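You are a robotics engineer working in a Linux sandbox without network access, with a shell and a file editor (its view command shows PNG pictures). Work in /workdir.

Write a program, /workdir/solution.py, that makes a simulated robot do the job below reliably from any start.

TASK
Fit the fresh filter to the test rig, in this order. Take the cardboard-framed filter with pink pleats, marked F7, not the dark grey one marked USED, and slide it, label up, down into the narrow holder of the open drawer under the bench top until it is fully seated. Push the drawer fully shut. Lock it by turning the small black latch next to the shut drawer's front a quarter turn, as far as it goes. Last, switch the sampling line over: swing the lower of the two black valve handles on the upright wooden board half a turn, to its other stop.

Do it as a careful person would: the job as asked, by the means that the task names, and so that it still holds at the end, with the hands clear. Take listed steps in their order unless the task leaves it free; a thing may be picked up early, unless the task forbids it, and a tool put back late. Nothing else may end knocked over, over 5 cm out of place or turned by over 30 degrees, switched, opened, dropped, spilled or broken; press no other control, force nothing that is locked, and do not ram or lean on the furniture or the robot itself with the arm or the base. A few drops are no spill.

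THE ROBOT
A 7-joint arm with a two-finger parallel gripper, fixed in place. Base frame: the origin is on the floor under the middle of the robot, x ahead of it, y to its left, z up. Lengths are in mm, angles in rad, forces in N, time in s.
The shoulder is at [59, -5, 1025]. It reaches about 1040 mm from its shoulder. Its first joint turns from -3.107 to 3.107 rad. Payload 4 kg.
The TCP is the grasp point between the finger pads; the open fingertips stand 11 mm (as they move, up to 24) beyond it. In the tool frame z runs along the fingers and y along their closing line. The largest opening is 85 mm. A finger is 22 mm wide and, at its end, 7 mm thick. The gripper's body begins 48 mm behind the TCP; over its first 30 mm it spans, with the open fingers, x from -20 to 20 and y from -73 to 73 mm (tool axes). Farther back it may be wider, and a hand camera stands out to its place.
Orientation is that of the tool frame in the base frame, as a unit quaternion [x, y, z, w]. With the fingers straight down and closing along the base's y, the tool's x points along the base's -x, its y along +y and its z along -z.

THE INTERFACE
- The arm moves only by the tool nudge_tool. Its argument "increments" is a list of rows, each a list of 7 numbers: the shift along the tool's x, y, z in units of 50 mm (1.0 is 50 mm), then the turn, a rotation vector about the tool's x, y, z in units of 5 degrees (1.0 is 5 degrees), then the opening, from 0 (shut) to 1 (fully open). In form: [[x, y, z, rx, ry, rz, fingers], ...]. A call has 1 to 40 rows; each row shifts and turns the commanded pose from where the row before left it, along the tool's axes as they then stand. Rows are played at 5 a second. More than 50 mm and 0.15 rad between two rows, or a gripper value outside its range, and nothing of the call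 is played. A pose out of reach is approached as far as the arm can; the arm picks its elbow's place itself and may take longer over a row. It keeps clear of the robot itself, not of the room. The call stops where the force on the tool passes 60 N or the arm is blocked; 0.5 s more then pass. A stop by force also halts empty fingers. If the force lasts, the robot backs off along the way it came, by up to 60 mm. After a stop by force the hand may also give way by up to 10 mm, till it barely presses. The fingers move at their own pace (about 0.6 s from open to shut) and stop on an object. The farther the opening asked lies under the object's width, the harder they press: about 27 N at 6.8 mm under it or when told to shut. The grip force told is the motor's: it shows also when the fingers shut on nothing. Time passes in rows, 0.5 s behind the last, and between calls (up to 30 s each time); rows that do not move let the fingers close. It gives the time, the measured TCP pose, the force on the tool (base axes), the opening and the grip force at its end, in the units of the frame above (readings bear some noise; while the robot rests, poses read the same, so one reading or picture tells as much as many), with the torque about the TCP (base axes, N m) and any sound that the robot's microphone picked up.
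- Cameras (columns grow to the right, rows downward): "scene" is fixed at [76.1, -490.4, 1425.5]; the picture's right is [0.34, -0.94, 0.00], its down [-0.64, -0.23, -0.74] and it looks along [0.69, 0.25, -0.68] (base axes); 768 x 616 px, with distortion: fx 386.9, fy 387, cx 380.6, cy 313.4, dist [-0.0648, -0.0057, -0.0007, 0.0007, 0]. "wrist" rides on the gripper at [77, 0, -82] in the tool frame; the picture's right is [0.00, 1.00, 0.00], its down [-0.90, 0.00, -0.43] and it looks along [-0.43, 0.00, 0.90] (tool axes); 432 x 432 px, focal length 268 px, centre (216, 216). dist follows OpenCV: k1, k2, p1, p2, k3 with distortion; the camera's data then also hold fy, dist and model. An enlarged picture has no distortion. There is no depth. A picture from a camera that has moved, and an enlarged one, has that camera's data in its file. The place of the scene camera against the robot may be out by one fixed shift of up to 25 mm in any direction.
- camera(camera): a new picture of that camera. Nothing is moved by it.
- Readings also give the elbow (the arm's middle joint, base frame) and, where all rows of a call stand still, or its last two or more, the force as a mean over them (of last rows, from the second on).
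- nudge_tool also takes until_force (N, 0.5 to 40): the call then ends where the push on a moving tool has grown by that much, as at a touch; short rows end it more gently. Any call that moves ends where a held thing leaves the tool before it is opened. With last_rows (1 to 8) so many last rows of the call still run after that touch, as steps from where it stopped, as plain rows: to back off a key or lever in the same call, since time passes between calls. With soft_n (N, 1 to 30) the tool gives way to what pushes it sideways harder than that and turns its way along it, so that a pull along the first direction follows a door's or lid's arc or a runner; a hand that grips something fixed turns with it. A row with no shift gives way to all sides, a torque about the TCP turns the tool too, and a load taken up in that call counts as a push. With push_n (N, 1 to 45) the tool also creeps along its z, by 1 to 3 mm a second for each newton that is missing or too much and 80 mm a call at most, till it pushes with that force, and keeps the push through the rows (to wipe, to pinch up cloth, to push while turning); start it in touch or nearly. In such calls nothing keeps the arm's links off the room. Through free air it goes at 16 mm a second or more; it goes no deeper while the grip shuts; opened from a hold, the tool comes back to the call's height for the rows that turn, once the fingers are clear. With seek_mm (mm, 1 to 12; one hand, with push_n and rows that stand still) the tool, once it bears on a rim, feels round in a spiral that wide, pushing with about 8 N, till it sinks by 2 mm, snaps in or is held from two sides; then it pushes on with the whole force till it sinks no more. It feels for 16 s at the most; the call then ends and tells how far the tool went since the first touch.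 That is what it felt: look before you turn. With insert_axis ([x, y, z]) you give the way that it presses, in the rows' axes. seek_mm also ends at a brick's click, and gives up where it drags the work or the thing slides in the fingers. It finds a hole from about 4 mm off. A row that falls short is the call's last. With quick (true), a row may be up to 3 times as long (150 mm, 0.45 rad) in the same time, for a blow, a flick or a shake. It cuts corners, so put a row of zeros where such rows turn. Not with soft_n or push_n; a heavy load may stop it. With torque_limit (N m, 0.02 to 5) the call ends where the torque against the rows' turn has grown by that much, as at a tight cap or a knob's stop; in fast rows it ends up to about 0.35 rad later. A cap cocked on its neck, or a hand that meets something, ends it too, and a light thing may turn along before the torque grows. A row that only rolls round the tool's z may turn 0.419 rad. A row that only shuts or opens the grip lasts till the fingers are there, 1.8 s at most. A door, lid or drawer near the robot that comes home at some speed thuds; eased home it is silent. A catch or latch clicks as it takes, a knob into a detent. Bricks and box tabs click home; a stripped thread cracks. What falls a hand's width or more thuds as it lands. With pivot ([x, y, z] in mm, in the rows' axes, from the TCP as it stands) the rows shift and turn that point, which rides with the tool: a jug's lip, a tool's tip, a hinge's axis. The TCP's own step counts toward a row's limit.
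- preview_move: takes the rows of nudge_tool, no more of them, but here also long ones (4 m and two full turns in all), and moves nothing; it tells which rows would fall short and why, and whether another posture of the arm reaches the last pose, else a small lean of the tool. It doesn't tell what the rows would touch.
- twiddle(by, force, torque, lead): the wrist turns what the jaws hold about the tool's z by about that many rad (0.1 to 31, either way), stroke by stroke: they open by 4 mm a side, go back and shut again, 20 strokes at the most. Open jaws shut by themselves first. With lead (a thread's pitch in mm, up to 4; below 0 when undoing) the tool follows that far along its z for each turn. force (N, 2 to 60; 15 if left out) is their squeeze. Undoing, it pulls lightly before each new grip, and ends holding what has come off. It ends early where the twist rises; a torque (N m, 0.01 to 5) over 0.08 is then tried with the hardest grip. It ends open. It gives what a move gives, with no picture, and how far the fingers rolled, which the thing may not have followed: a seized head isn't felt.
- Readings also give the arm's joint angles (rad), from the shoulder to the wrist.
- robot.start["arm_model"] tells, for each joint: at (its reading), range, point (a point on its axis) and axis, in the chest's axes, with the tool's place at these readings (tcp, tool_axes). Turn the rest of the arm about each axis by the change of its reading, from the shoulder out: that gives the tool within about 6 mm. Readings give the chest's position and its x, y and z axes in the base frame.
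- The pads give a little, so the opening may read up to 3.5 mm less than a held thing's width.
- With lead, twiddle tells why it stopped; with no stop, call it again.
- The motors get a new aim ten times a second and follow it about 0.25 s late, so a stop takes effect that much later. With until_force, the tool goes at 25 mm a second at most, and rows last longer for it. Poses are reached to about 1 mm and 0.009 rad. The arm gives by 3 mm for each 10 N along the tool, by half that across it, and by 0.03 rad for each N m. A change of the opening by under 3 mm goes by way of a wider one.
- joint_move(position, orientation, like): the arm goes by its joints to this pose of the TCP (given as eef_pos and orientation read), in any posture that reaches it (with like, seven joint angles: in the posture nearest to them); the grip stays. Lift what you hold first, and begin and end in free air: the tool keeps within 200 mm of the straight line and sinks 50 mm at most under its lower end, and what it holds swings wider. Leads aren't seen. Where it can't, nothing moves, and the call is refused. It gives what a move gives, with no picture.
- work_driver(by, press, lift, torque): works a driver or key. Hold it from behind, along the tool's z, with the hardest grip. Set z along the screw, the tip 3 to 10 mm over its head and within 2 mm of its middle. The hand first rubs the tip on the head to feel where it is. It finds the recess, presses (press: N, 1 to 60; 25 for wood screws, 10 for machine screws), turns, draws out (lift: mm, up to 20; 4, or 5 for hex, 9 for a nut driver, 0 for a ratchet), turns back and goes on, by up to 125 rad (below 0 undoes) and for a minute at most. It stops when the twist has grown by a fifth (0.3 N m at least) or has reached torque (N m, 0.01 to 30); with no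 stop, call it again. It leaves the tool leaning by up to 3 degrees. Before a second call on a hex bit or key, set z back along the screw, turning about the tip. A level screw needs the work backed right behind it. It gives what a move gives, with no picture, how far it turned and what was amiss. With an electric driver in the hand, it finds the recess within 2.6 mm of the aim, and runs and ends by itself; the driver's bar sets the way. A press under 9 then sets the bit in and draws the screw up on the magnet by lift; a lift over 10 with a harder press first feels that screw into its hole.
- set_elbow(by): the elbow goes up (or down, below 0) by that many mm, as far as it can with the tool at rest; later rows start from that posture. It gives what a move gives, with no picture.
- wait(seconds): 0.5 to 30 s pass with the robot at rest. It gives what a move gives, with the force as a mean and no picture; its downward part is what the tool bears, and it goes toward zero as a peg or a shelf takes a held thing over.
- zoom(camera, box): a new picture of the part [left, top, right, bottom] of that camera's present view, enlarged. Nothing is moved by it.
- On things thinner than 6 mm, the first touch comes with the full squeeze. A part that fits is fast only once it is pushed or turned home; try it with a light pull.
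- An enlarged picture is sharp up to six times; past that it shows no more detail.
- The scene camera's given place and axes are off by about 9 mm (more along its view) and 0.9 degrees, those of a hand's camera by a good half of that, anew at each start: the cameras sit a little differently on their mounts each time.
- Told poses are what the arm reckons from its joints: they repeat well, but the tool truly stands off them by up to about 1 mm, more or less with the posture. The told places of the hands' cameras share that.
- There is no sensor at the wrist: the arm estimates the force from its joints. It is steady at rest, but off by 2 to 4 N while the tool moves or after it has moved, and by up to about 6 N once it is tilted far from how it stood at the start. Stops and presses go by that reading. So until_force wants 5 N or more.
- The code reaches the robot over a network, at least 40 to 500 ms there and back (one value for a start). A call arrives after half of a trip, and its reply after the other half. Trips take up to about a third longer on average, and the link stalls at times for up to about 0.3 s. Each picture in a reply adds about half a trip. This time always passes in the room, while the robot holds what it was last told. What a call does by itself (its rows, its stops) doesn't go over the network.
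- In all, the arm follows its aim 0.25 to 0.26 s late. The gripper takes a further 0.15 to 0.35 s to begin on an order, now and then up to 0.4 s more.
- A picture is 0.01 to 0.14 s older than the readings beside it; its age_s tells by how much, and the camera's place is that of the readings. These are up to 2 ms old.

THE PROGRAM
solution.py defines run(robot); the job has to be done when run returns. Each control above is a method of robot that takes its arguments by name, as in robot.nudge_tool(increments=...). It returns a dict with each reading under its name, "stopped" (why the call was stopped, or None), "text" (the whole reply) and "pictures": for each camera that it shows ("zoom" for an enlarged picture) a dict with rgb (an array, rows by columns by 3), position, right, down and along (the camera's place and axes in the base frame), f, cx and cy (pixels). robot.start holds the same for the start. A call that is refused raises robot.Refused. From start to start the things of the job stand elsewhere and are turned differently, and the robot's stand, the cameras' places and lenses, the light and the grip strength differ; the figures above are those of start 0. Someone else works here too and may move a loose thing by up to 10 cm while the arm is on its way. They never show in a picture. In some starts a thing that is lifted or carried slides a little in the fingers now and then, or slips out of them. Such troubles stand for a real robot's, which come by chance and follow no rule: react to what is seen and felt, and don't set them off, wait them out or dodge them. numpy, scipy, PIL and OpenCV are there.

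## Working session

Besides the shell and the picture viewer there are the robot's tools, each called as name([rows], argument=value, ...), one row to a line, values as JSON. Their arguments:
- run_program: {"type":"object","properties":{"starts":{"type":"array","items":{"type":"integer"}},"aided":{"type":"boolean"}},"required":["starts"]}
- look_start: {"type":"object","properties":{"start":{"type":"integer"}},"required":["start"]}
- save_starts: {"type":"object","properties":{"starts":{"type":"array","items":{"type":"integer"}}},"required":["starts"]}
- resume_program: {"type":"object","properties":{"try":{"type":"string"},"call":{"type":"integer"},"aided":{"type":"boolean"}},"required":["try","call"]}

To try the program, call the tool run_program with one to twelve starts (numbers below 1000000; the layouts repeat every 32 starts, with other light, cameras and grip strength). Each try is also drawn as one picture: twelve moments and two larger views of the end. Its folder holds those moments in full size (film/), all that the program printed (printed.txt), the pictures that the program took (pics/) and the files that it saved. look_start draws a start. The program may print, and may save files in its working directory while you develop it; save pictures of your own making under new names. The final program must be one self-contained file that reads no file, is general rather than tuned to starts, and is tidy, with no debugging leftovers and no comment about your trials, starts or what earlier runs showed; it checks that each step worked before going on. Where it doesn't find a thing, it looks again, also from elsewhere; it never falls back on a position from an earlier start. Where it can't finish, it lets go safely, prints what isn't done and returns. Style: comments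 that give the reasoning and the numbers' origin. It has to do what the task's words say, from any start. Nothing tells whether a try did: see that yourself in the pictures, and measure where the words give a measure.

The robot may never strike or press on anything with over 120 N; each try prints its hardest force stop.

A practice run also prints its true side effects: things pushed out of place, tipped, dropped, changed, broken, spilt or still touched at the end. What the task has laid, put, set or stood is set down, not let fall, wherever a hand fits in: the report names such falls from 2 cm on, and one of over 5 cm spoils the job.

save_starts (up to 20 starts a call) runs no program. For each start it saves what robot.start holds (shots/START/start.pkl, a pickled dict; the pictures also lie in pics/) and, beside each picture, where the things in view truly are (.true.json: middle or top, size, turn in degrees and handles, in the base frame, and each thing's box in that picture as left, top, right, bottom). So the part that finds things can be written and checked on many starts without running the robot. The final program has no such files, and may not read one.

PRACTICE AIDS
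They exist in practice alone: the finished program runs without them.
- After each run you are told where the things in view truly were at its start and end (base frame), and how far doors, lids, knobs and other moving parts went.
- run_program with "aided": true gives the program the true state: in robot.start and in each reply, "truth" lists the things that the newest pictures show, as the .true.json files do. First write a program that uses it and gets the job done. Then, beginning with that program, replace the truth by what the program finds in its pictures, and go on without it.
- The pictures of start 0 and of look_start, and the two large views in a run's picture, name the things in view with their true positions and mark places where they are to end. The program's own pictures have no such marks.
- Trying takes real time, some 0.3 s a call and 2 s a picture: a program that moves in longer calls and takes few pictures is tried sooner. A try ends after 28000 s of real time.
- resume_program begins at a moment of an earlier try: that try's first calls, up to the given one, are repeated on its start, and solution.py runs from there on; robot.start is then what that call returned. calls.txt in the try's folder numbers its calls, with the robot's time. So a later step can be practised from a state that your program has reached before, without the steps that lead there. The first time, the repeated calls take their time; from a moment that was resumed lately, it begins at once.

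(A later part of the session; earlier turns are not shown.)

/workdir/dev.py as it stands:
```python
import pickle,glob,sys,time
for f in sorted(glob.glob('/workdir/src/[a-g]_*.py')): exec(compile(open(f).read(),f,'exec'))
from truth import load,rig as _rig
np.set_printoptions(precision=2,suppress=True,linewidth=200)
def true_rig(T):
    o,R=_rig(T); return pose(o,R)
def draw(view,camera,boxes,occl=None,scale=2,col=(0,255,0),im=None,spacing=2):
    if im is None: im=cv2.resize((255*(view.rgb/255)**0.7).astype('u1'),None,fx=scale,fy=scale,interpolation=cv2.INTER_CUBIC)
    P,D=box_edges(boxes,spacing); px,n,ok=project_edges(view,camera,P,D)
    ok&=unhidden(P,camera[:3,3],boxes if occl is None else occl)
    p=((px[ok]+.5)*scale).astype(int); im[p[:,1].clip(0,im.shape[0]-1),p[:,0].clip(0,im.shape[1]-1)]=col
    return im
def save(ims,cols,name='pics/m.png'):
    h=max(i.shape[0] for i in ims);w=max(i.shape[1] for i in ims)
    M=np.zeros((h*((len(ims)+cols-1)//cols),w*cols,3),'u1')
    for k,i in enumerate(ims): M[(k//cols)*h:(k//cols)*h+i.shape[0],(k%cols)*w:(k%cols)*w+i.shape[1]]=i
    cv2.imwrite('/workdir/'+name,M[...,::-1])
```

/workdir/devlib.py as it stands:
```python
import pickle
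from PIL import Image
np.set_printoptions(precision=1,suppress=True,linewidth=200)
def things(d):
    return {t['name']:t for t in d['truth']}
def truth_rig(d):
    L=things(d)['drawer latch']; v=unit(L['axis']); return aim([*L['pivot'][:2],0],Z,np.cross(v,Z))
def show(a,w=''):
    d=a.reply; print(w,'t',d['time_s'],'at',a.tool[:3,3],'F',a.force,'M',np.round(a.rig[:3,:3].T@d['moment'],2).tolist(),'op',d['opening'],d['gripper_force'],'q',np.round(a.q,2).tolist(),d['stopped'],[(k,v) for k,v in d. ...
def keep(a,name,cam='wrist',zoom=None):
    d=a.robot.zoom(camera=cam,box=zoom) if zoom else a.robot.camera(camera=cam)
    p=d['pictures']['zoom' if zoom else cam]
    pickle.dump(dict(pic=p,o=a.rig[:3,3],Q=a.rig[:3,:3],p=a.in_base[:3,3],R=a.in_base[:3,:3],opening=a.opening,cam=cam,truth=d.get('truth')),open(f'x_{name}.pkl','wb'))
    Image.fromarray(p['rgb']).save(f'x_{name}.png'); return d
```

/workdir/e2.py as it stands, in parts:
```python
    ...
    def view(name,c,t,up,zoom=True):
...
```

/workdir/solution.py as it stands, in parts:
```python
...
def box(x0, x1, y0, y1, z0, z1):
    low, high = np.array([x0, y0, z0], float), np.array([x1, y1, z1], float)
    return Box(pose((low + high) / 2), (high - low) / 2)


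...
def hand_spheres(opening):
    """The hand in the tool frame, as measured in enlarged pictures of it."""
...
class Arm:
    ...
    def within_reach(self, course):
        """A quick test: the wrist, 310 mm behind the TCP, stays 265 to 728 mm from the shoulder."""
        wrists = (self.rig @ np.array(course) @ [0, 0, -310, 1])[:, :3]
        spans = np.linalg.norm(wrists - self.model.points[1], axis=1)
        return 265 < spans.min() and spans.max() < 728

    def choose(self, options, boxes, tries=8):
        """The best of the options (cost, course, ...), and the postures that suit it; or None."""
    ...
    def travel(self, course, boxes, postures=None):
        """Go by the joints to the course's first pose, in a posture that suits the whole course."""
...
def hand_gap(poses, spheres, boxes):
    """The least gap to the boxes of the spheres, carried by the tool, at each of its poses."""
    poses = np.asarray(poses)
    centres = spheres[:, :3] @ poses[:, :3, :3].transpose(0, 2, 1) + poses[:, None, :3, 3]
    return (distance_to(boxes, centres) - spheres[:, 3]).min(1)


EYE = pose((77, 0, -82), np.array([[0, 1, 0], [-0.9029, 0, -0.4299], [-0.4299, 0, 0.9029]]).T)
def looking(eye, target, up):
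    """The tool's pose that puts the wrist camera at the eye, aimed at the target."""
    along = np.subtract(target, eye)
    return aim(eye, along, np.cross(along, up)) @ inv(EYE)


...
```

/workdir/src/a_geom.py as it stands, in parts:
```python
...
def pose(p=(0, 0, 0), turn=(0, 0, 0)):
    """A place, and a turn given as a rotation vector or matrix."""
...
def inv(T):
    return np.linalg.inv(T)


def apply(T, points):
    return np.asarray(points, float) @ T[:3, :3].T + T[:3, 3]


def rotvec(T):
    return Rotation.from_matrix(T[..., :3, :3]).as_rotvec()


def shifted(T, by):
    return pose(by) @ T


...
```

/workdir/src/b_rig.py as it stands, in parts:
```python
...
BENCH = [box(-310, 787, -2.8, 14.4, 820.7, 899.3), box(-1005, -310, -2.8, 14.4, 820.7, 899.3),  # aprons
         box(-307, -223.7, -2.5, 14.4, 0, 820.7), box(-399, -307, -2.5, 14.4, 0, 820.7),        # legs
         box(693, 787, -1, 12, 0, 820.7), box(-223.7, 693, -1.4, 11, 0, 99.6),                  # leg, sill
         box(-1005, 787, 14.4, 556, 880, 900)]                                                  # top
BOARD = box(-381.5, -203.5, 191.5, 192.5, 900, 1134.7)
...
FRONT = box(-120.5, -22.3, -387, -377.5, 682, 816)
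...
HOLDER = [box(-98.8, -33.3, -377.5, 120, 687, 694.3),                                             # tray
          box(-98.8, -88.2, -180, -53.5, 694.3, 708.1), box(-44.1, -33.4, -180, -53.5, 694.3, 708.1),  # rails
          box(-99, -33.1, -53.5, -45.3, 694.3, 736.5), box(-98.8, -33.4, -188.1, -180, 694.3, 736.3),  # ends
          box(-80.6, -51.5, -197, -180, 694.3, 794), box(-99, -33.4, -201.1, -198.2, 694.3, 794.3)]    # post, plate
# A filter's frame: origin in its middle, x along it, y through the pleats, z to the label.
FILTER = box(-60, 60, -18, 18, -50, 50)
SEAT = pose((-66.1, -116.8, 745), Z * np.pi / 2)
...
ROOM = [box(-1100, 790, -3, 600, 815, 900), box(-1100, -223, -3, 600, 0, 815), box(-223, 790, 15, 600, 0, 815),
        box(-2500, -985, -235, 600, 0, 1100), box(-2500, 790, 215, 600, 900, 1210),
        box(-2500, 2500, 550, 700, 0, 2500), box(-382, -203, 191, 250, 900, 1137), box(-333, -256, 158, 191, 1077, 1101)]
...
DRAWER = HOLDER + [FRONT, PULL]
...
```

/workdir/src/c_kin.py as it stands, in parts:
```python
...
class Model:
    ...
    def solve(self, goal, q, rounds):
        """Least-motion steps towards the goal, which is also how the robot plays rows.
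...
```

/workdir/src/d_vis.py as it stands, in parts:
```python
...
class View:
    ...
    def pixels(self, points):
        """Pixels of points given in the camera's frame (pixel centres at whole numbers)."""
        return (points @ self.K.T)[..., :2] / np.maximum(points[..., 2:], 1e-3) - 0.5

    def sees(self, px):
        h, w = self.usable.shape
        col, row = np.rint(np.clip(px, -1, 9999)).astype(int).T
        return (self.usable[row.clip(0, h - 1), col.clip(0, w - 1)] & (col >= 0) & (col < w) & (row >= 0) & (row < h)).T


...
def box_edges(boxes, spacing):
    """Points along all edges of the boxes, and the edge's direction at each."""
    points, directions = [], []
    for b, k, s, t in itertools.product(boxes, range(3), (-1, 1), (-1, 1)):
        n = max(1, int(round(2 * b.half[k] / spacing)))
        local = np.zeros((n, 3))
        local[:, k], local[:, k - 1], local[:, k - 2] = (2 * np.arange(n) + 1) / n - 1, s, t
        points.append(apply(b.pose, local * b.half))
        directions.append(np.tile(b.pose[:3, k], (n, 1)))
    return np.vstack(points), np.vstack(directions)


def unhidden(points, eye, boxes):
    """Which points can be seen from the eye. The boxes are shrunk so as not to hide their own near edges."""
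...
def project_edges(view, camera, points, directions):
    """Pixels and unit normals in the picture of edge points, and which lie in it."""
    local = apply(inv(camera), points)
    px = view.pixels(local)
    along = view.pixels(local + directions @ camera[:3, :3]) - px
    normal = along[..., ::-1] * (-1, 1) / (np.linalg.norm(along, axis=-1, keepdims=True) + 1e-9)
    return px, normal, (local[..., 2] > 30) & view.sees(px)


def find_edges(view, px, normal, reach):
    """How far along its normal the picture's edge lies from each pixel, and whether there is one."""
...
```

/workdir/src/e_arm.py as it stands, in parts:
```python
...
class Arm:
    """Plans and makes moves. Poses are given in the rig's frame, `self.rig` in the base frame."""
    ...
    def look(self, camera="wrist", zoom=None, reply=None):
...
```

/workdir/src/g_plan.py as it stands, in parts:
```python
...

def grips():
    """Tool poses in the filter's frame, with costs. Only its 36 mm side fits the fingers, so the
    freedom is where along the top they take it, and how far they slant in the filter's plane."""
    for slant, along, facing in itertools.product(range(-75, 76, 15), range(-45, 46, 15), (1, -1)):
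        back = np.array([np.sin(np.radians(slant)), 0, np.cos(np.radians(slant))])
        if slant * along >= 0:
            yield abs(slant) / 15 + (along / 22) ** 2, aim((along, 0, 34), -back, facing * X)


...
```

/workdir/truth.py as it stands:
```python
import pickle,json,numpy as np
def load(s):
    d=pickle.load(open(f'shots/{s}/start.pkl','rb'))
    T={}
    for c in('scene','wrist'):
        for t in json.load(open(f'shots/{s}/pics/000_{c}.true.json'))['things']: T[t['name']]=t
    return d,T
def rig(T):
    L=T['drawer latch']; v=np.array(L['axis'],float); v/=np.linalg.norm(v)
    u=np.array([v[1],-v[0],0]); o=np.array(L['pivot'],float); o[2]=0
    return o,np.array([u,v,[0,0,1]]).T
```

View /workdir/pics/m.png

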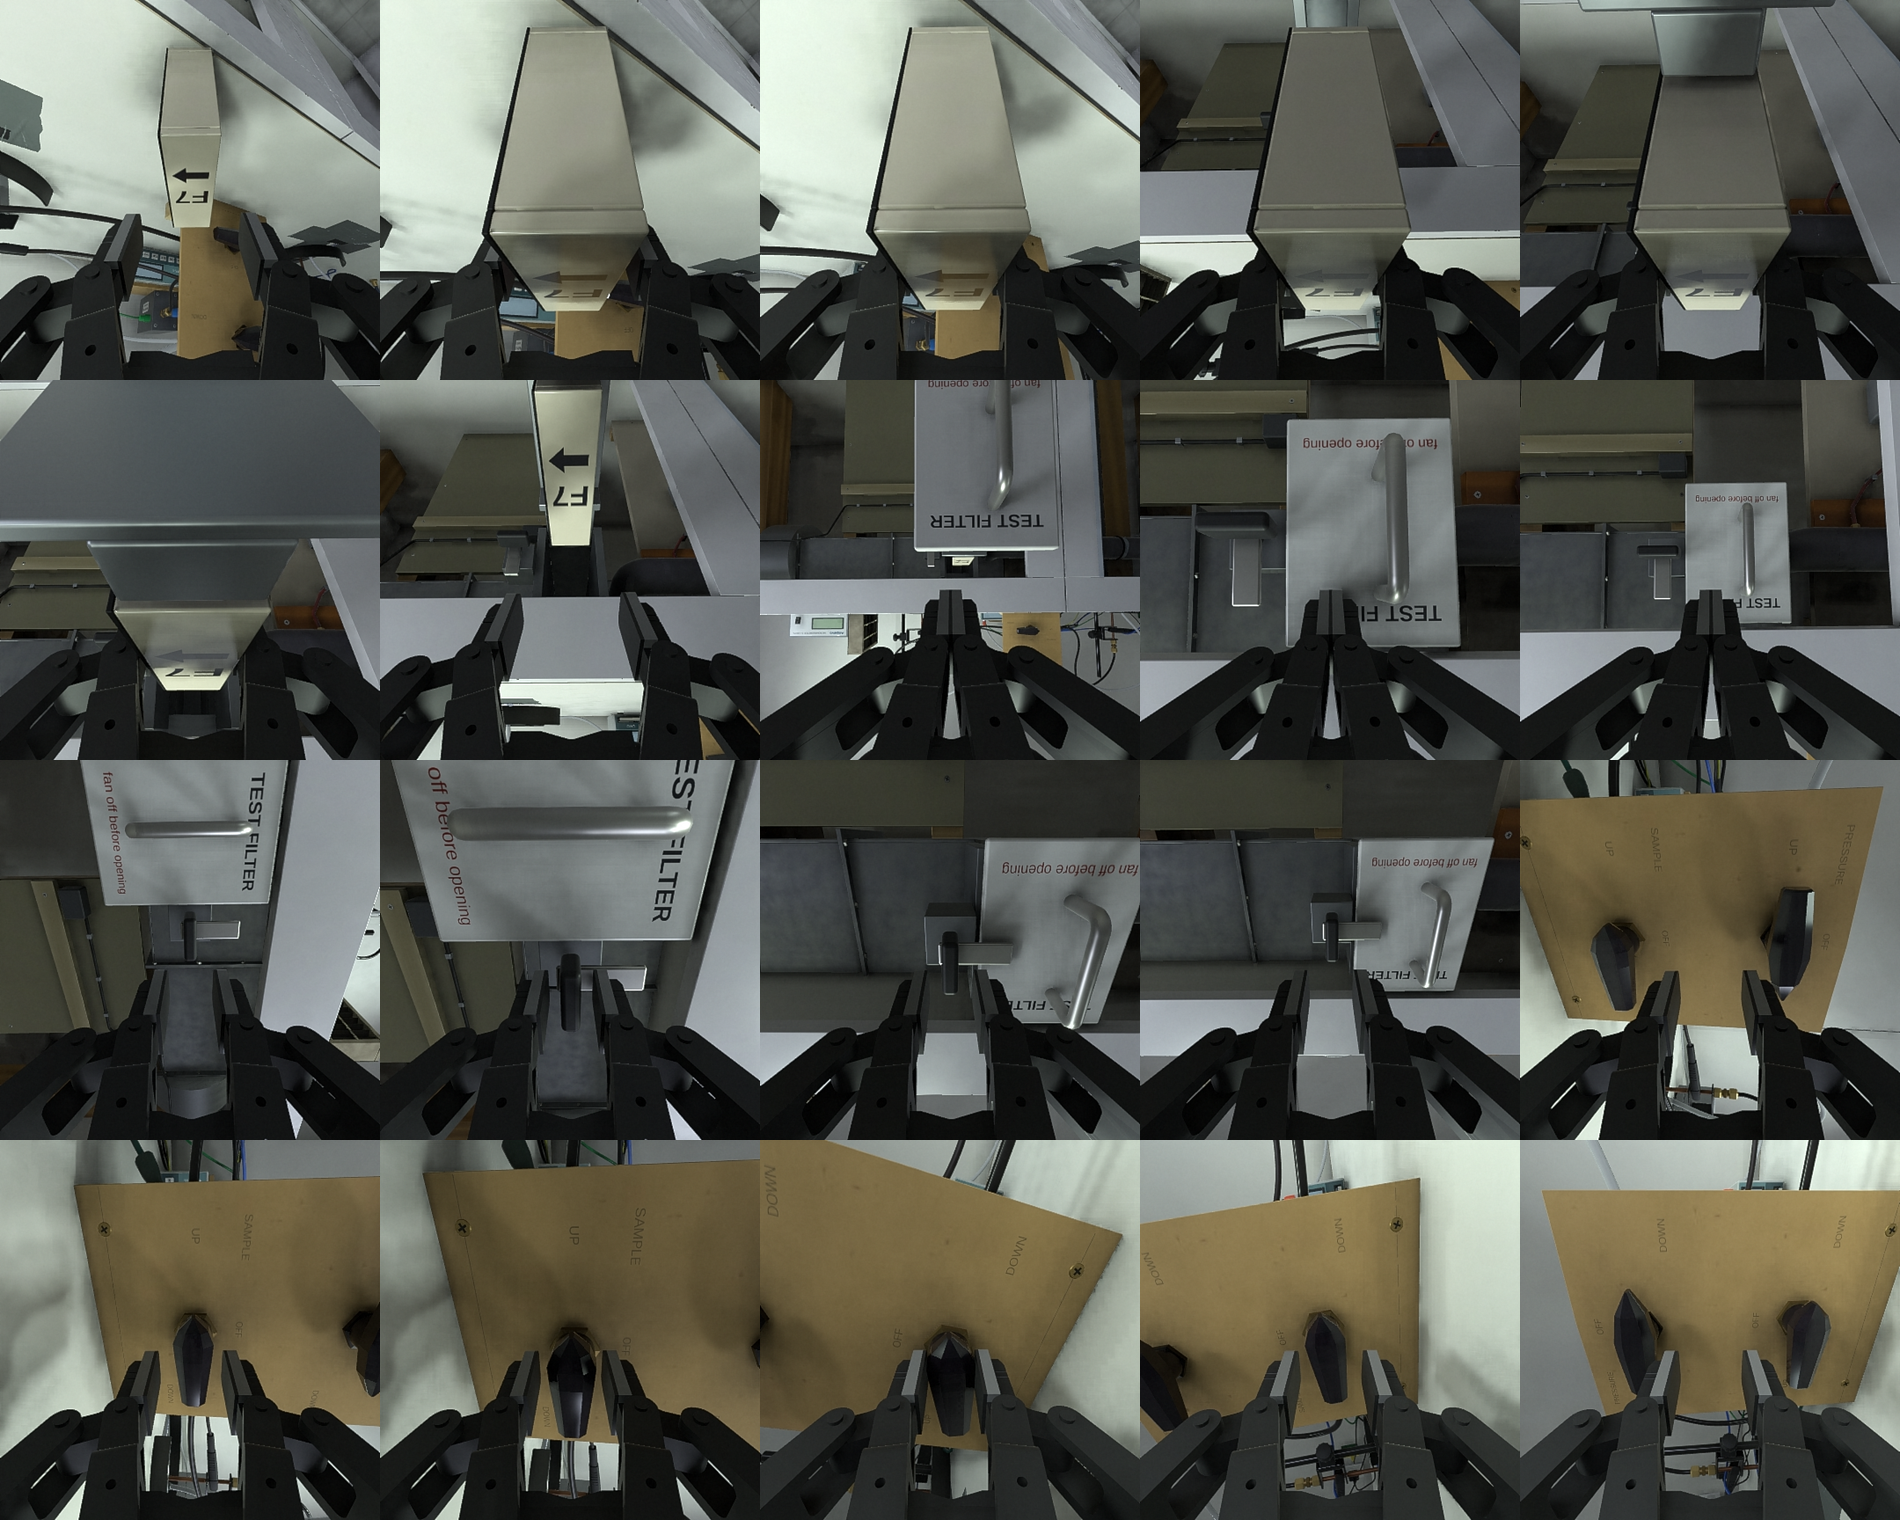

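```bash
cd /workdir && nproc && cat >> src/d_vis.py <<'E'

BINS = 12  # edge directions, 15 degrees apart


def edge_maps(view, slack):
    """For each direction, how well an edge runs within `slack` pixels. The local mean is taken off,
    so that cables and other clutter, which have edges everywhere, count for nothing."""
    maps = []
    for angle in np.arange(BINS) * np.pi / BINS:
        c, s = float(np.cos(angle)), float(np.sin(angle))
        across, along = (np.sqrt((g * g).mean(2)) for g in (view.gx * c + view.gy * s, view.gy * c - view.gx * s))
        edge = np.tanh(np.maximum(across - 3 * along - 0.5, 0) / 2) * view.usable
        edge = cv2.dilate(edge, cv2.getStructuringElement(cv2.MORPH_ELLIPSE, (2 * slack - 1, 2 * slack - 1)))
        edge = cv2.GaussianBlur(edge, (0, 0), slack / 2)
        maps.append((edge - cv2.blur(edge, (10 * slack + 11,) * 2)) * view.usable)
    return np.pad(maps, ((0, 0), (1, 1), (1, 1)))


def matches(view, maps, cameras, points, directions, shown=None):
    """For each pose of the camera, how many pixels of the model's edges fall on edges of the picture.
    `directions` are as long as the stretch that each point stands for; `shown` picks the points an eye sees."""
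    out = []
    for some in np.array_split(cameras, len(cameras) * len(points) // 200000 + 1):
        turn, eye = some[:, :3, :3], some[:, None, :3, 3]
        local = (points - eye) @ turn
        px = view.pixels(local)
        along = view.pixels(local + 0.1 * directions @ turn) - px
        bins = np.rint(np.arctan2(-along[..., 0], along[..., 1]) * BINS / np.pi).astype(int) % BINS
        col, row = (np.rint(px[..., k].clip(-1, maps.shape[2 - k] - 2)).astype(int) + 1 for k in (0, 1))
        worth = maps[bins, row, col] * 10 * np.hypot(along[..., 0], along[..., 1]) * (local[..., 2] > 30)
        out.append((worth if shown is None else worth * shown(eye)).sum(1))
    return np.concatenate(out)


def on_floor(xs, ys, yaws, z=0.0):
    """Upright poses on a grid, as an array [x, y, yaw, 4, 4]."""
    x, y, yaw = np.meshgrid(xs, ys, yaws, indexing="ij")
    T = np.tile(np.eye(4), (*x.shape, 1, 1))
    T[..., 0, 0], T[..., 0, 1], T[..., 1, 0], T[..., 1, 1] = np.cos(yaw), -np.sin(yaw), np.sin(yaw), np.cos(yaw)
    T[..., 0, 3], T[..., 1, 3], T[..., 2, 3] = x, y, z
    return T


def peaks(score, poses, apart, count):
    """The best poses of a grid that are `apart` cells from any better one, and their scores."""
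    score = score.reshape(poses.shape[:3])
    tops = score == maximum_filter(score, 2 * np.array(apart) + 1, mode=("nearest", "nearest", "wrap"))
    order = np.argsort(-score[tops])[:count]
    return poses[tops][order], score[tops][order]


Sight = namedtuple("Sight", "view camera boxes hiders")  # camera(unknowns) is its pose in the boxes' frame


def fit(sights, spread, reaches, start=None):
    """The unknowns, `spread` about zero beforehand, that lay the boxes' edges on those of the pictures:
    robust Gauss-Newton, looking for edges within ever fewer pixels.
    Also gives, for each sight, how many edge points were in view and the share that found an edge."""
    spread = np.array(spread, float)
    x = np.zeros(len(spread)) if start is None else np.array(start, float)
    models = []
    for s in sights:
        points, directions = box_edges(s.boxes, 6)
        shown = unhidden(points, s.camera(x)[:3, 3], s.boxes + s.hiders)
        models.append((points[shown], directions[shown]))
    for reach in reaches:
        slopes, misses, tally = [], [], []
        for s, (points, directions) in zip(sights, models):
            px, normal, inside = project_edges(s.view, s.camera(x), points, directions)
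            points, px, normal = points[inside], px[inside], normal[inside]
            miss, found = find_edges(s.view, px, normal, reach)
            moves = [s.view.pixels(apply(inv(s.camera(x + d)), points)) - px for d in np.diag(spread / 100)]
            slopes.append(100 * (np.array(moves) * normal).sum(2).T[found])
            misses.append(miss[found])
            tally.append((len(points), (found & (np.abs(miss) < 1.2)).sum() / max(1, len(points))))
        J, miss, step = np.vstack(slopes), np.concatenate(misses), np.zeros(len(x))
        for _ in range(4):
            # Neighbours on one edge err together, so a point counts as good to 3 pixels only.
            weight = 1 / (1 + ((miss - J @ step) / (0.35 * reach)) ** 2) ** 2 / 3 ** 2
            step = np.linalg.solve(J.T * weight @ J + np.eye(len(x)), J.T * weight @ miss - x / spread)
        x = x + step * spread
    return x, np.array(tally)

E
python3 - <<'E'
import re
s=open('/workdir/src/d_vis.py').read()
s=s.replace('''    """Points along all edges of the boxes, and the edge's direction at each."""''','''    """Points along all edges of the boxes, and the stretch of edge (a vector) that each stands for."""''')
s=s.replace("directions.append(np.tile(b.pose[:3, k], (n, 1)))","directions.append(np.tile(b.pose[:3, k] * 2 * b.half[k] / n, (n, 1)))")
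s=s.replace("along = view.pixels(local + directions @ camera[:3, :3]) - px\n    normal","along = view.pixels(local + 0.1 * directions @ camera[:3, :3]) - px\n    normal")
open('/workdir/src/d_vis.py','w').write(s)
E
cat > src/f_see.py <<'E'

# ---------------------------------------------------------------- finding things

def small(x):
    """A correction: three shifts and three turns."""
    return pose(x[:3], x[3:6])


def level(x):
    """A correction on a level surface: two shifts and a turn."""
    return pose((x[0], x[1], 0), Z * x[2])


def front_edges(boxes, spacing):
    """The edges that show from anywhere before the bench and above it."""
    points, directions = box_edges(boxes, spacing)
    shown = np.all([unhidden(points, np.array([x, -700, 1400.0]), boxes) for x in (-700, 300)], 0)
    return points[shown], directions[shown]


def rig_guesses(view):
    """Poses of the rig in the base frame that suit a picture from afar, best first.
    The robot may face any way, from any place where it could reach the drawer."""
    maps = edge_maps(view, 3)

    def best(stands, model, apart, count):
        return peaks(matches(view, maps, stands.reshape(-1, 4, 4) @ view.told, *model), stands, apart, count)

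    # The bench's long edges tell the heading and the distance; all else then tells the place along it.
    points, directions = front_edges(BENCH, 30)
    long = (np.abs(directions[:, 0]) > 1) & (points[:, 2] > 800)
    lines = best(on_floor([-400], np.arange(-1000, -150, 10), np.radians(np.arange(360))),
                 (points[long], directions[long]), (0, 2, 2), 8)[0]
    whole = front_edges(BENCH + [BOARD, FRONT] + HOLDER[:1], 20)
    found = [best(on_floor(np.arange(-1100, 700, 10), T[1, 3] + np.arange(-10, 11, 10),
                           rotvec(T)[2] + np.radians((-0.7, 0, 0.7))), whole, (4, 2, 2), 2) for T in lines]
    stands, scores = (np.concatenate(a) for a in zip(*found))
    return inv(stands[np.argsort(-scores)]), -np.sort(-scores)
E
cat > t5.py <<'E'
exec(open('dev.py').read())
def one(s):
    d,T=load(s); a=Arm(type('R',(),{'start':d})); rig=true_rig(T); t=time.time()
    v=a.look('scene',reply=d)
    G,S=rig_guesses(v); t1=time.time()-t
    E=[inv(rig)@g for g in G]; good=[np.linalg.norm(e[:2,3])<70 and abs(rotvec(e)[2])<0.06 for e in E]
    k=good.index(True) if any(good) else -1
    wrong=max([s for s,g in zip(S,good) if not g])
    g=G[0]
    x,tal=fit([Sight(v,lambda x:inv(g@level(x[6:]))@v.told@small(x),BENCH+[BOARD,FRONT]+HOLDER,[])],[12]*3+[.01]*3+[40,40,.04],(6,4,3,2,2))
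    e=inv(rig)@g@level(x[6:])
    return f'{s} k {k} score {S[k]:.0f} wrong {wrong:.0f} err {E[0][:2,3]} {np.degrees(rotvec(E[0])[2]):.1f} fit {e[:2,3]} {np.degrees(rotvec(e)[2]):.1f} {tal[0]} {t1:.1f} {time.time()-t:.1f}'
from multiprocessing import Pool
with Pool() as p:
    for r in p.map(one,range(32)): print(r)
E
OMP_NUM_THREADS=1 python3 t5.py
```

```text
2
0 k 0 score 1550 wrong 945 err [ 17.41 -24.41] -0.3 fit [ 23.91 -23.91] 0.0 [3509.      0.49] 2.3 2.6
1 k 0 score 1540 wrong 1091 err [-28.65 -26.33] -0.7 fit [-22.69 -27.24] -0.4 [3857.      0.57] 2.1 2.4
2 k 0 score 2546 wrong 2102 err [ -3.34 -35.19] -0.3 fit [  5.7  -17.54] 0.1 [3703.      0.81] 2.2 2.5
3 k 0 score 2302 wrong 1699 err [-2.92  5.58] -0.3 fit [-3.78 -1.8 ] 0.5 [3447.      0.76] 2.1 2.3
4 k 0 score 2416 wrong 1963 err [  4. -22.] 0.0 fit [9.36 2.32] -0.4 [3826.      0.79] 2.2 2.4
5 k 0 score 1245 wrong 794 err [14.31 -2.66] 0.0 fit [ 8.94 -5.2 ] 0.1 [3614.      0.68] 2.0 2.3
6 k 0 score 2475 wrong 1873 err [ 14. -12.] 0.0 fit [19.92  1.1 ] -0.1 [3812.      0.79] 2.0 2.3
7 k 0 score 2380 wrong 1717 err [-8.41 -2.54] -1.0 fit [-9.57 -0.6 ] -1.1 [3523.      0.75] 2.1 2.3
8 k 0 score 2002 wrong 1651 err [ 0.56 52.34] -0.7 fit [-2.08 48.8 ] -0.6 [3037.     0.6] 1.7 1.9
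9 k 0 score 2224 wrong 1673 err [-0.41 17.44] 1.3 fit [-3.13 -2.75] 0.6 [3019.      0.77] 1.6 1.8
10 k 0 score 2370 wrong 1740 err [-22.42 -13.86] -0.3 fit [-16.19 -10.95] -0.1 [3834.      0.74] 1.5 1.8
11 k 0 score 2227 wrong 805 err [-18.13   7.59] -1.0 fit [-12.53  -1.74] -0.5 [3615.      0.75] 1.5 1.7
12 k -1 score 436 wrong 1384 err [ 67.85 -75.44] 0.7 fit [ 69.92 -58.92] 0.5 [3951.      0.49] 1.7 2.0
13 k 0 score 1487 wrong 1022 err [-7.47 22.63] 1.0 fit [-22.77  26.18] 1.1 [3089.      0.71] 1.5 1.7
14 k 0 score 1879 wrong 1427 err [-10.63  -7.62] -1.3 fit [-9.92  0.43] -0.8 [2179.      0.75] 1.5 1.6
15 k 0 score 1844 wrong 1382 err [ 5.22 11.63] -1.0 fit [10.84  4.97] -0.7 [2566.      0.77] 1.4 1.6
16 k 0 score 3046 wrong 2400 err [-15.96 -45.09] 1.0 fit [-18.69 -30.49] 0.8 [3673.      0.72] 1.5 1.7
17 k 0 score 2343 wrong 1760 err [-6.19  7.25] 0.0 fit [6.13 4.89] 0.2 [2991.      0.78] 1.5 1.7
18 k 0 score 1906 wrong 1716 err [ -3.91 -35.2 ] -0.3 fit [-0.84 -3.12] -0.3 [3900.      0.76] 1.4 1.6
19 k 0 score 2286 wrong 1535 err [ 14. -12.] 0.0 fit [ 8.93 -5.69] -0.3 [2700.      0.78] 1.3 1.5
20 k 0 score 1359 wrong 867 err [12.47 -1.15] -1.0 fit [13.68 14.27] -0.3 [2396.      0.66] 1.5 1.6
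21 k 0 score 1480 wrong 605 err [-4.04 -7.53] -1.0 fit [ 0.5  -0.98] -1.0 [2010.      0.74] 1.4 1.6
22 k 0 score 1539 wrong 984 err [-2.68 15.51] -0.3 fit [-4.76  9.74] -0.0 [3555.      0.72] 1.5 1.7
23 k 0 score 2733 wrong 2146 err [36.08 11.49] 0.7 fit [21.26 -4.8 ] -0.5 [3957.      0.78] 1.4 1.6
24 k 0 score 2518 wrong 1915 err [ -5.78 -12.15] 0.0 fit [ -8.09 -10.16] -0.5 [3726.     0.8] 1.3 1.4
25 k 0 score 2073 wrong 1709 err [-17.67   2.13] 2.0 fit [-26.89   7.32] 1.2 [3109.      0.72] 1.5 1.6
26 k 0 score 2821 wrong 2194 err [-6.08 17.14] 0.0 fit [1.13 5.24] 0.2 [3985.      0.76] 1.6 1.8
27 k 0 score 2163 wrong 1673 err [ 3.92 -2.86] 0.0 fit [-3.49  7.91] -0.0 [3750.      0.71] 1.3 1.5
28 k 0 score 2194 wrong 1617 err [  4. -13.] 0.0 fit [2.69 4.37] -0.3 [3820.      0.76] 1.4 1.6
29 k 0 score 1467 wrong 938 err [ -5.87 -23.07] 0.0 fit [ -2.51 -21.85] 0.0 [2542.      0.61] 1.5 1.7
30 k 0 score 2454 wrong 1756 err [-5.18 -2.75] 0.0 fit [-9.35 -2.89] -0.4 [2834.     0.8] 1.6 1.8
31 k 0 score 2466 wrong 1813 err [-22.15 -26.93] 0.7 fit [-16.77 -14.34] 0.3 [4120.     0.7] 1.3 1.5
```

```bash
cd /workdir && cat > t6.py <<'E'
exec(open('dev.py').read())
ims=[]
for s in (12,8):
    d,T=load(s); a=Arm(type('R',(),{'start':d})); rig=true_rig(T)
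    v=a.look('scene',reply=d); g=rig_guesses(v)[0][0]; M=BENCH+[BOARD,FRONT]+HOLDER
    cam=lambda x:inv(g@level(x[6:]))@v.told@small(x)
    x,tal=fit([Sight(v,cam,M,[])],[12]*3+[.01]*3+[40,40,.04],(6,4,3,2,2)); print(x,np.degrees(x[3:6]))
    im=draw(v,cam(x),M,scale=1.25,spacing=8); ims.append(draw(v,inv(rig)@v.told,M,col=(255,0,0),im=im,scale=1.25,spacing=8))
    x,tal=fit([Sight(v,lambda x:inv(rig)@v.told@small(x),M,[])],[20]*3+[.02]*3,(12,10,8,6,4,3,2,2)); print(x,np.degrees(x[3:6]),tal)
save(ims,2)
E
python3 t6.py
```

```text
[ 0.36 -8.88 -9.38 -0.    0.   -0.01  2.27 16.49 -0.  ] [-0.12  0.28 -0.34]
[16.62  5.11 37.42  0.01 -0.01 -0.  ] [ 0.34 -0.31 -0.05] [[3692.      0.34]]
[  0.33 -17.49  -7.72  -0.01  -0.     0.01  -2.6   -3.57   0.  ] [-0.52 -0.15  0.38]
[21.24 62.34  9.41  0.04 -0.02 -0.01] [ 2.02 -1.11 -0.68] [[2849.      0.49]]
```

View /workdir/pics/m.png

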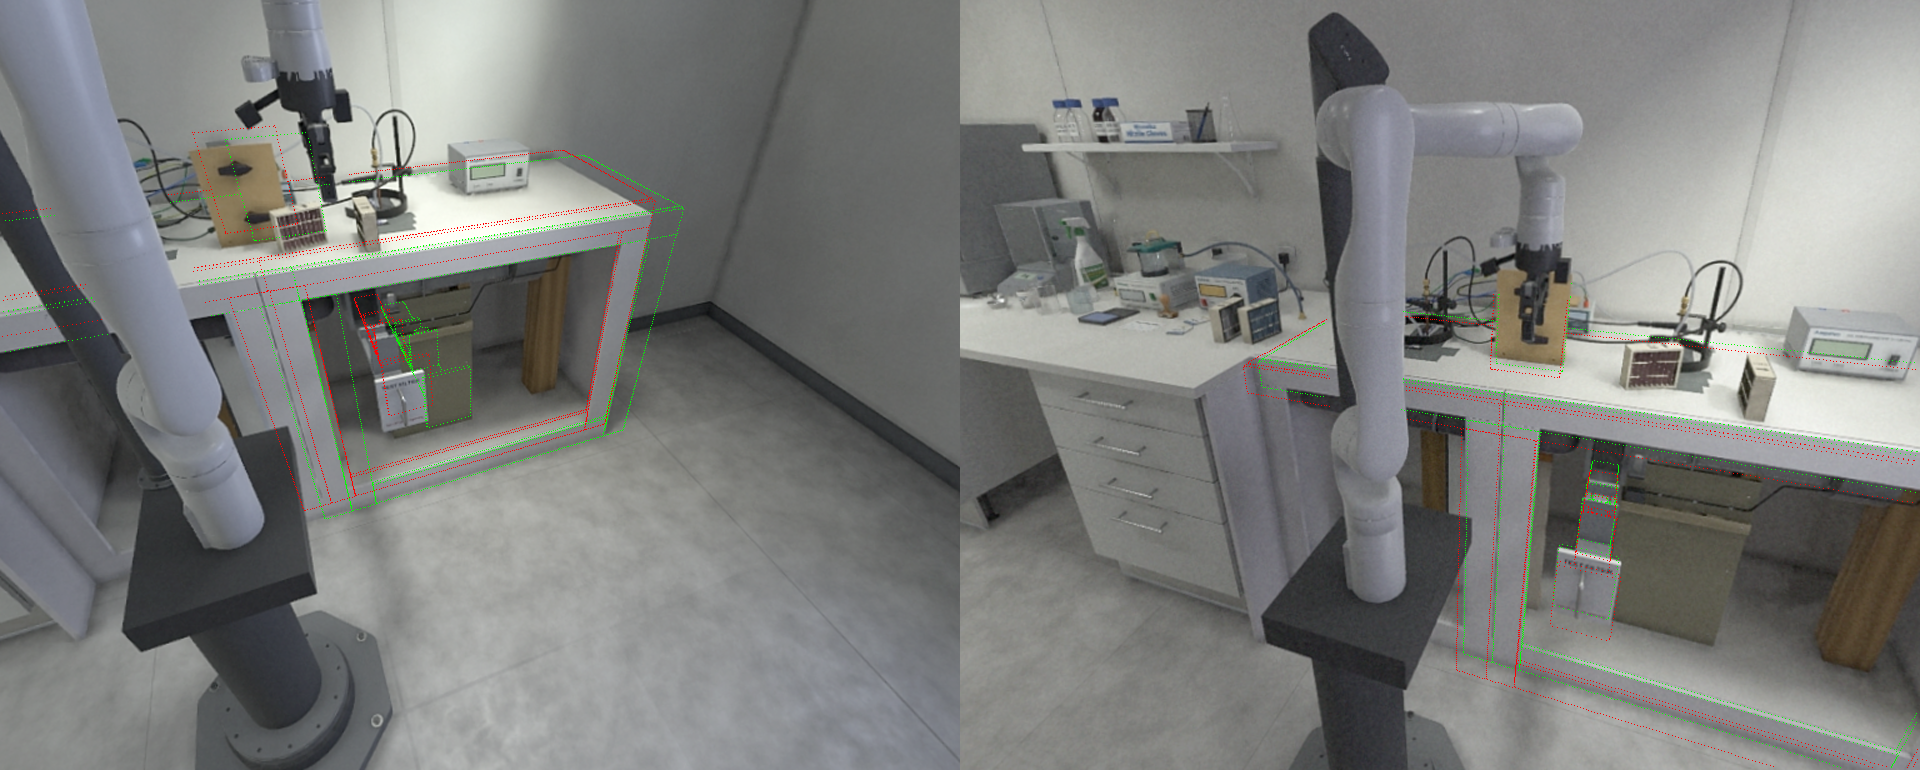

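```bash
cd /workdir && python3 - <<'E'
s=open('src/f_see.py').read()
i=s.index('def rig_guesses')
s=s[:i]+'''def rig_from_afar(view):
    """The rig's pose in the base frame from one wide picture, and how many edge points bear it out.
    The robot may face any way, from any place where it could reach the drawer."""
    maps = edge_maps(view, 3)
    parts = BENCH + [BOARD, FRONT] + HOLDER
    whole = front_edges(BENCH + [BOARD, FRONT] + HOLDER[:1], 20)
    points, directions = front_edges(BENCH, 30)
    long = (np.abs(directions[:, 0]) > 1) & (points[:, 2] > 800)

    def best(stands, model, apart, count):
        return peaks(matches(view, maps, stands.reshape(-1, 4, 4) @ view.told, *model), stands, apart, count)

    # The bench's long edges tell the heading and the distance; all else then tells the place along it.
    # The camera's errors in height and tilt add up to as much as 35 mm, so its height is searched too.
    found = []
    for z in (-32, -16, 0, 16, 32):
        for T in best(on_floor([-400], np.arange(-1000, -150, 10), np.radians(np.arange(360)), z),
                      (points[long], directions[long]), (0, 2, 2), 4)[0]:
            found += zip(*best(on_floor(np.arange(-1100, 700, 10), T[1, 3] + np.arange(-10, 11, 10),
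                                        rotvec(T)[2] + np.radians((-0.7, 0, 0.7)), z), whole, (4, 2, 2), 2))
    fits = []
    for stand, _ in sorted(found, key=lambda pair: -pair[1])[:6]:
        rig = inv(shifted(stand, -stand[2, 3] * Z))
        sight = Sight(view, lambda x: inv(rig @ level(x[6:])) @ view.told @ small(x), parts, [])
        x, tally = fit([sight], SCENE_SPREAD + [60, 60, 0.05], (6, 5, 4, 3, 3, 2, 2),
                       start=[*(stand[2, 3] * view.told[2, :3]), 0, 0, 0, 0, 0, 0])
        fits.append((rig @ level(x[6:]), tally[0].prod()))
    return max(fits, key=lambda pair: pair[1])
'''
s=s.replace('def small(x):','''# How far the cameras sit off their told poses (three shifts, three turns).
SCENE_SPREAD = [13, 13, 16, 0.011, 0.011, 0.011]
WRIST_SPREAD = [4, 4, 5, 0.007, 0.007, 0.007]


def small(x):''')
open('src/f_see.py','w').write(s)
E
cat > t5.py <<'E'
exec(open('dev.py').read())
def one(s):
    d,T=load(s); a=Arm(type('R',(),{'start':d})); rig=true_rig(T); t=time.time()
    v=a.look('scene',reply=d)
    g,n=rig_from_afar(v)
    e=inv(rig)@g
    return f'{s} err {e[:2,3]} {np.degrees(rotvec(e)[2]):.1f} {n:.0f} {time.time()-t:.1f}'
from multiprocessing import Pool
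with Pool() as p:
    for r in p.map(one,range(32)): print(r)
E
OMP_NUM_THREADS=1 python3 t5.py
```

```text
0 err [ 9.57 14.45] -0.1 2812 6.6
1 err [-16.82 -18.58] -0.5 2627 6.7
2 err [  6.6  -16.08] 0.1 3005 6.6
3 err [-3.96 -2.03] 0.5 2634 6.9
4 err [10.12  2.89] -0.4 3031 7.3
5 err [ 8.4  -5.21] 0.1 2450 7.0
6 err [21.03  2.28] -0.1 3015 7.1
7 err [-10.07  -0.07] -1.1 2702 6.6
8 err [-2.19  1.21] -1.0 1917 6.7
9 err [-3.25 -3.58] 0.5 2329 6.6
10 err [-15.31 -10.4 ] -0.1 2836 7.0
11 err [-11.91  -3.54] -0.5 2694 7.1
12 err [-20.13 -17.22] -0.3 2571 6.9
13 err [-24.07  25.99] 1.1 2197 6.5
14 err [-8.79  0.02] -0.8 1644 6.3
15 err [12.78  3.54] -0.7 1976 6.6
16 err [-18.62 -30.48] 0.8 2646 7.3
17 err [5.74 6.17] 0.2 2320 7.0
18 err [-0.05 -4.39] -0.3 2959 7.6
19 err [ 8.92 -5.47] -0.3 2104 7.0
20 err [14.08 15.26] -0.3 1588 6.8
21 err [ 1.59 -1.12] -1.0 1481 6.6
22 err [-2.74  9.29] -0.0 2556 7.4
23 err [21.89 -5.66] -0.5 3075 7.6
24 err [-8.15 -9.11] -0.6 2991 7.7
25 err [-26.53   7.99] 1.2 2264 7.9
26 err [1.63 4.37] 0.2 3015 8.4
27 err [-4.16  5.89] -0.0 2675 8.3
28 err [3.17 3.71] -0.3 2894 7.9
29 err [ -0.86 -17.01] -0.7 1842 7.4
30 err [-9.26 -3.14] -0.4 2279 7.7
31 err [-16.16 -15.09] 0.3 2880 8.3
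```

```bash
cd /workdir && python3 - <<'E'
s=open('src/f_see.py').read()
i=s.index('def rig_from_afar')
s=s[:i]+'''def best_fit(view, spread, found):
    """Of the best-scoring stands (poses of the base in the rig's frame, with the camera's height error),
    the one that fits best once refined: the rig's pose, the camera's in the rig's frame, and the tally."""
    fits = []
    for stand, _ in sorted(found, key=lambda pair: -pair[1])[:6]:
        rig = inv(shifted(stand, -stand[2, 3] * Z))
        sight = Sight(view, lambda x: inv(rig @ level(x[6:])) @ view.told @ small(x), LANDMARKS, [])
        x, tally = fit([sight], spread + [60, 60, 0.05], (6, 5, 4, 3, 3, 2, 2),
                       start=[*(stand[2, 3] * view.told[2, :3]), 0, 0, 0, 0, 0, 0])
        fits.append((rig @ level(x[6:]), sight.camera(x), tally[0]))
    return max(fits, key=lambda f: f[2].prod())


def rig_from_afar(view, spread):
    """Seek the rig in a wide picture: the robot may face any way, from any place where it could reach the drawer."""
    maps = edge_maps(view, 3)
    whole = front_edges(BENCH + [BOARD, FRONT] + HOLDER[:1], 20)
    points, directions = front_edges(BENCH, 30)
    long = (np.abs(directions[:, 0]) > 1) & (points[:, 2] > 800)

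    def best(stands, model, apart, count):
        return peaks(matches(view, maps, stands @ view.told, *model), stands, apart, count)

    # The bench's long edges tell the heading and the distance; all else then tells the place along it.
    # The camera's errors in height and tilt add up to as much as 35 mm, so its height is searched too.
    found = []
    for z in (-32, -16, 0, 16, 32):
        for T, _ in best(on_floor([-400], np.arange(-1000, -150, 10), np.radians(np.arange(360)), z),
                         (points[long], directions[long]), (0, 2, 2), 4):
            found += best(on_floor(np.arange(-1100, 700, 10), T[1, 3] + np.arange(-10, 11, 10),
                                   rotvec(T)[2] + np.radians((-0.7, 0, 0.7)), z), whole, (4, 2, 2), 2)
    return best_fit(view, spread, found)


def rig_from_near(view, rough):
    """Seek the rig in a wrist picture, within 60 mm and 2.4 degrees of its rough pose."""
    camera = inv(rough) @ view.told
    points, directions = box_edges(LANDMARKS, 12)
    shown = unhidden(points, camera[:3, 3], LANDMARKS) & project_edges(view, camera, points, directions)[2]
    maps, found = edge_maps(view, 3), []
    for z in (-10, 0, 10):
        stands = on_floor(np.arange(-60, 61, 4), np.arange(-60, 61, 4), np.radians(np.arange(-3, 4) * 0.8), z) @ inv(rough)
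        found += peaks(matches(view, maps, stands @ view.told, points[shown], directions[shown]), stands, (2, 2, 3), 3)
    return best_fit(view, WRIST_SPREAD, found)
'''
open('src/f_see.py','w').write(s)
s=open('src/d_vis.py').read()
s=s.replace("    out = []\n    for some in np.array_split(cameras,","    out, cameras = [], cameras.reshape(-1, 4, 4)\n    for some in np.array_split(cameras,")
s=s.replace('''are `apart` cells from any better one, and their scores."""''','''are `apart` cells from any better one, each with its score."""''')
s=s.replace("return poses[tops][order], score[tops][order]","return list(zip(poses[tops][order], score[tops][order]))")
open('src/d_vis.py','w').write(s)
s=open('src/b_rig.py').read()
s=s.replace("# A filter's frame","LANDMARKS = BENCH + [BOARD, FRONT] + HOLDER\n# A filter's frame")
open('src/b_rig.py','w').write(s)
s=open('src/g_plan.py').read()
s=s.replace('''def grips():''','''def viewpoints(arm, target, distances, heights, boxes, room):
    """Ways to look at the target from before the bench, `heights` degrees above it, with the camera rolled any way."""
    hand, ways = hand_spheres(85), []
    for far, height, side, roll in itertools.product(distances, heights, range(-75, 76, 25), range(0, 360, 45)):
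        eye = target + far * (pose(turn=Z * np.radians(side)) @ pose(turn=-X * np.radians(height)))[:3, :3] @ -Y
        T = looking(eye, target, Z) @ EYE @ pose(turn=Z * np.radians(roll)) @ inv(EYE)
        if arm.within_reach([T]) and hand_gap([T], hand, boxes)[0] > room:
            # The first of the distances and heights are the best; a short way there counts too.
            ways.append((abs(far - distances[0]) / 80 + abs(height - heights[0]) / 20 + abs(side) / 50
                         + 0.5 * np.linalg.norm(rotvec(inv(arm.tool) @ T)), [T]))
    return ways


def grips():''')
open('src/g_plan.py','w').write(s)
E
cat >> devlib.py <<'E'
class Rec:
    """records every reply"""
    def __init__(s,robot):
        s.robot=robot; s.start=robot.start; s.Refused=robot.Refused; s.f=open('rec.pkl','wb'); pickle.dump(('start',{},robot.start),s.f)
    def __getattr__(s,n):
        def call(**k):
            r=getattr(s.robot,n)(**k); pickle.dump((n,k,r),s.f); s.f.flush(); return r
        return call
E
cat > e5.py <<'E'
def run(robot):
    robot=Rec(robot)
    a=Arm(robot)
    a.rig=rig_from_afar(a.look('scene',reply=robot.start),SCENE_SPREAD)[0]
    B=ROOM+DRAWER+[box(-480,400,-5,200,900,1000)]
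    first=None
    for k in range(2):
        w=viewpoints(a,SEAT[:3,3],(340,420,280),(62,77,50),B,70)
        if first is not None: w=[x for x in w if x[1][0][:2,0]@first[:2,0]<0.1*np.linalg.norm(first[:2,0])*np.linalg.norm(x[1][0][:2,0])]
        (c,course),Q=a.choose(w,B); a.travel(course,B,Q); first=course[0]
        v=a.look(); a.rig,C,t=rig_from_near(v,a.rig); print(k,round(c,1),C[:3,3],t*[1,100],a.reply['time_s'])
    for x in (-220,100):
        w=viewpoints(a,np.array([x,100,950.]),(400,480),(50,62,38),B,50)
        (c,course),Q=a.choose(w,B); a.travel(course,B,Q)
        v=a.look(); print(x,round(c,1),(inv(a.rig)@v.told)[:3,3],a.reply['time_s'])
    a.look('scene')
E
cat src/[a-g]_*.py devlib.py e5.py > solution.py
```

```text
(no output)
```

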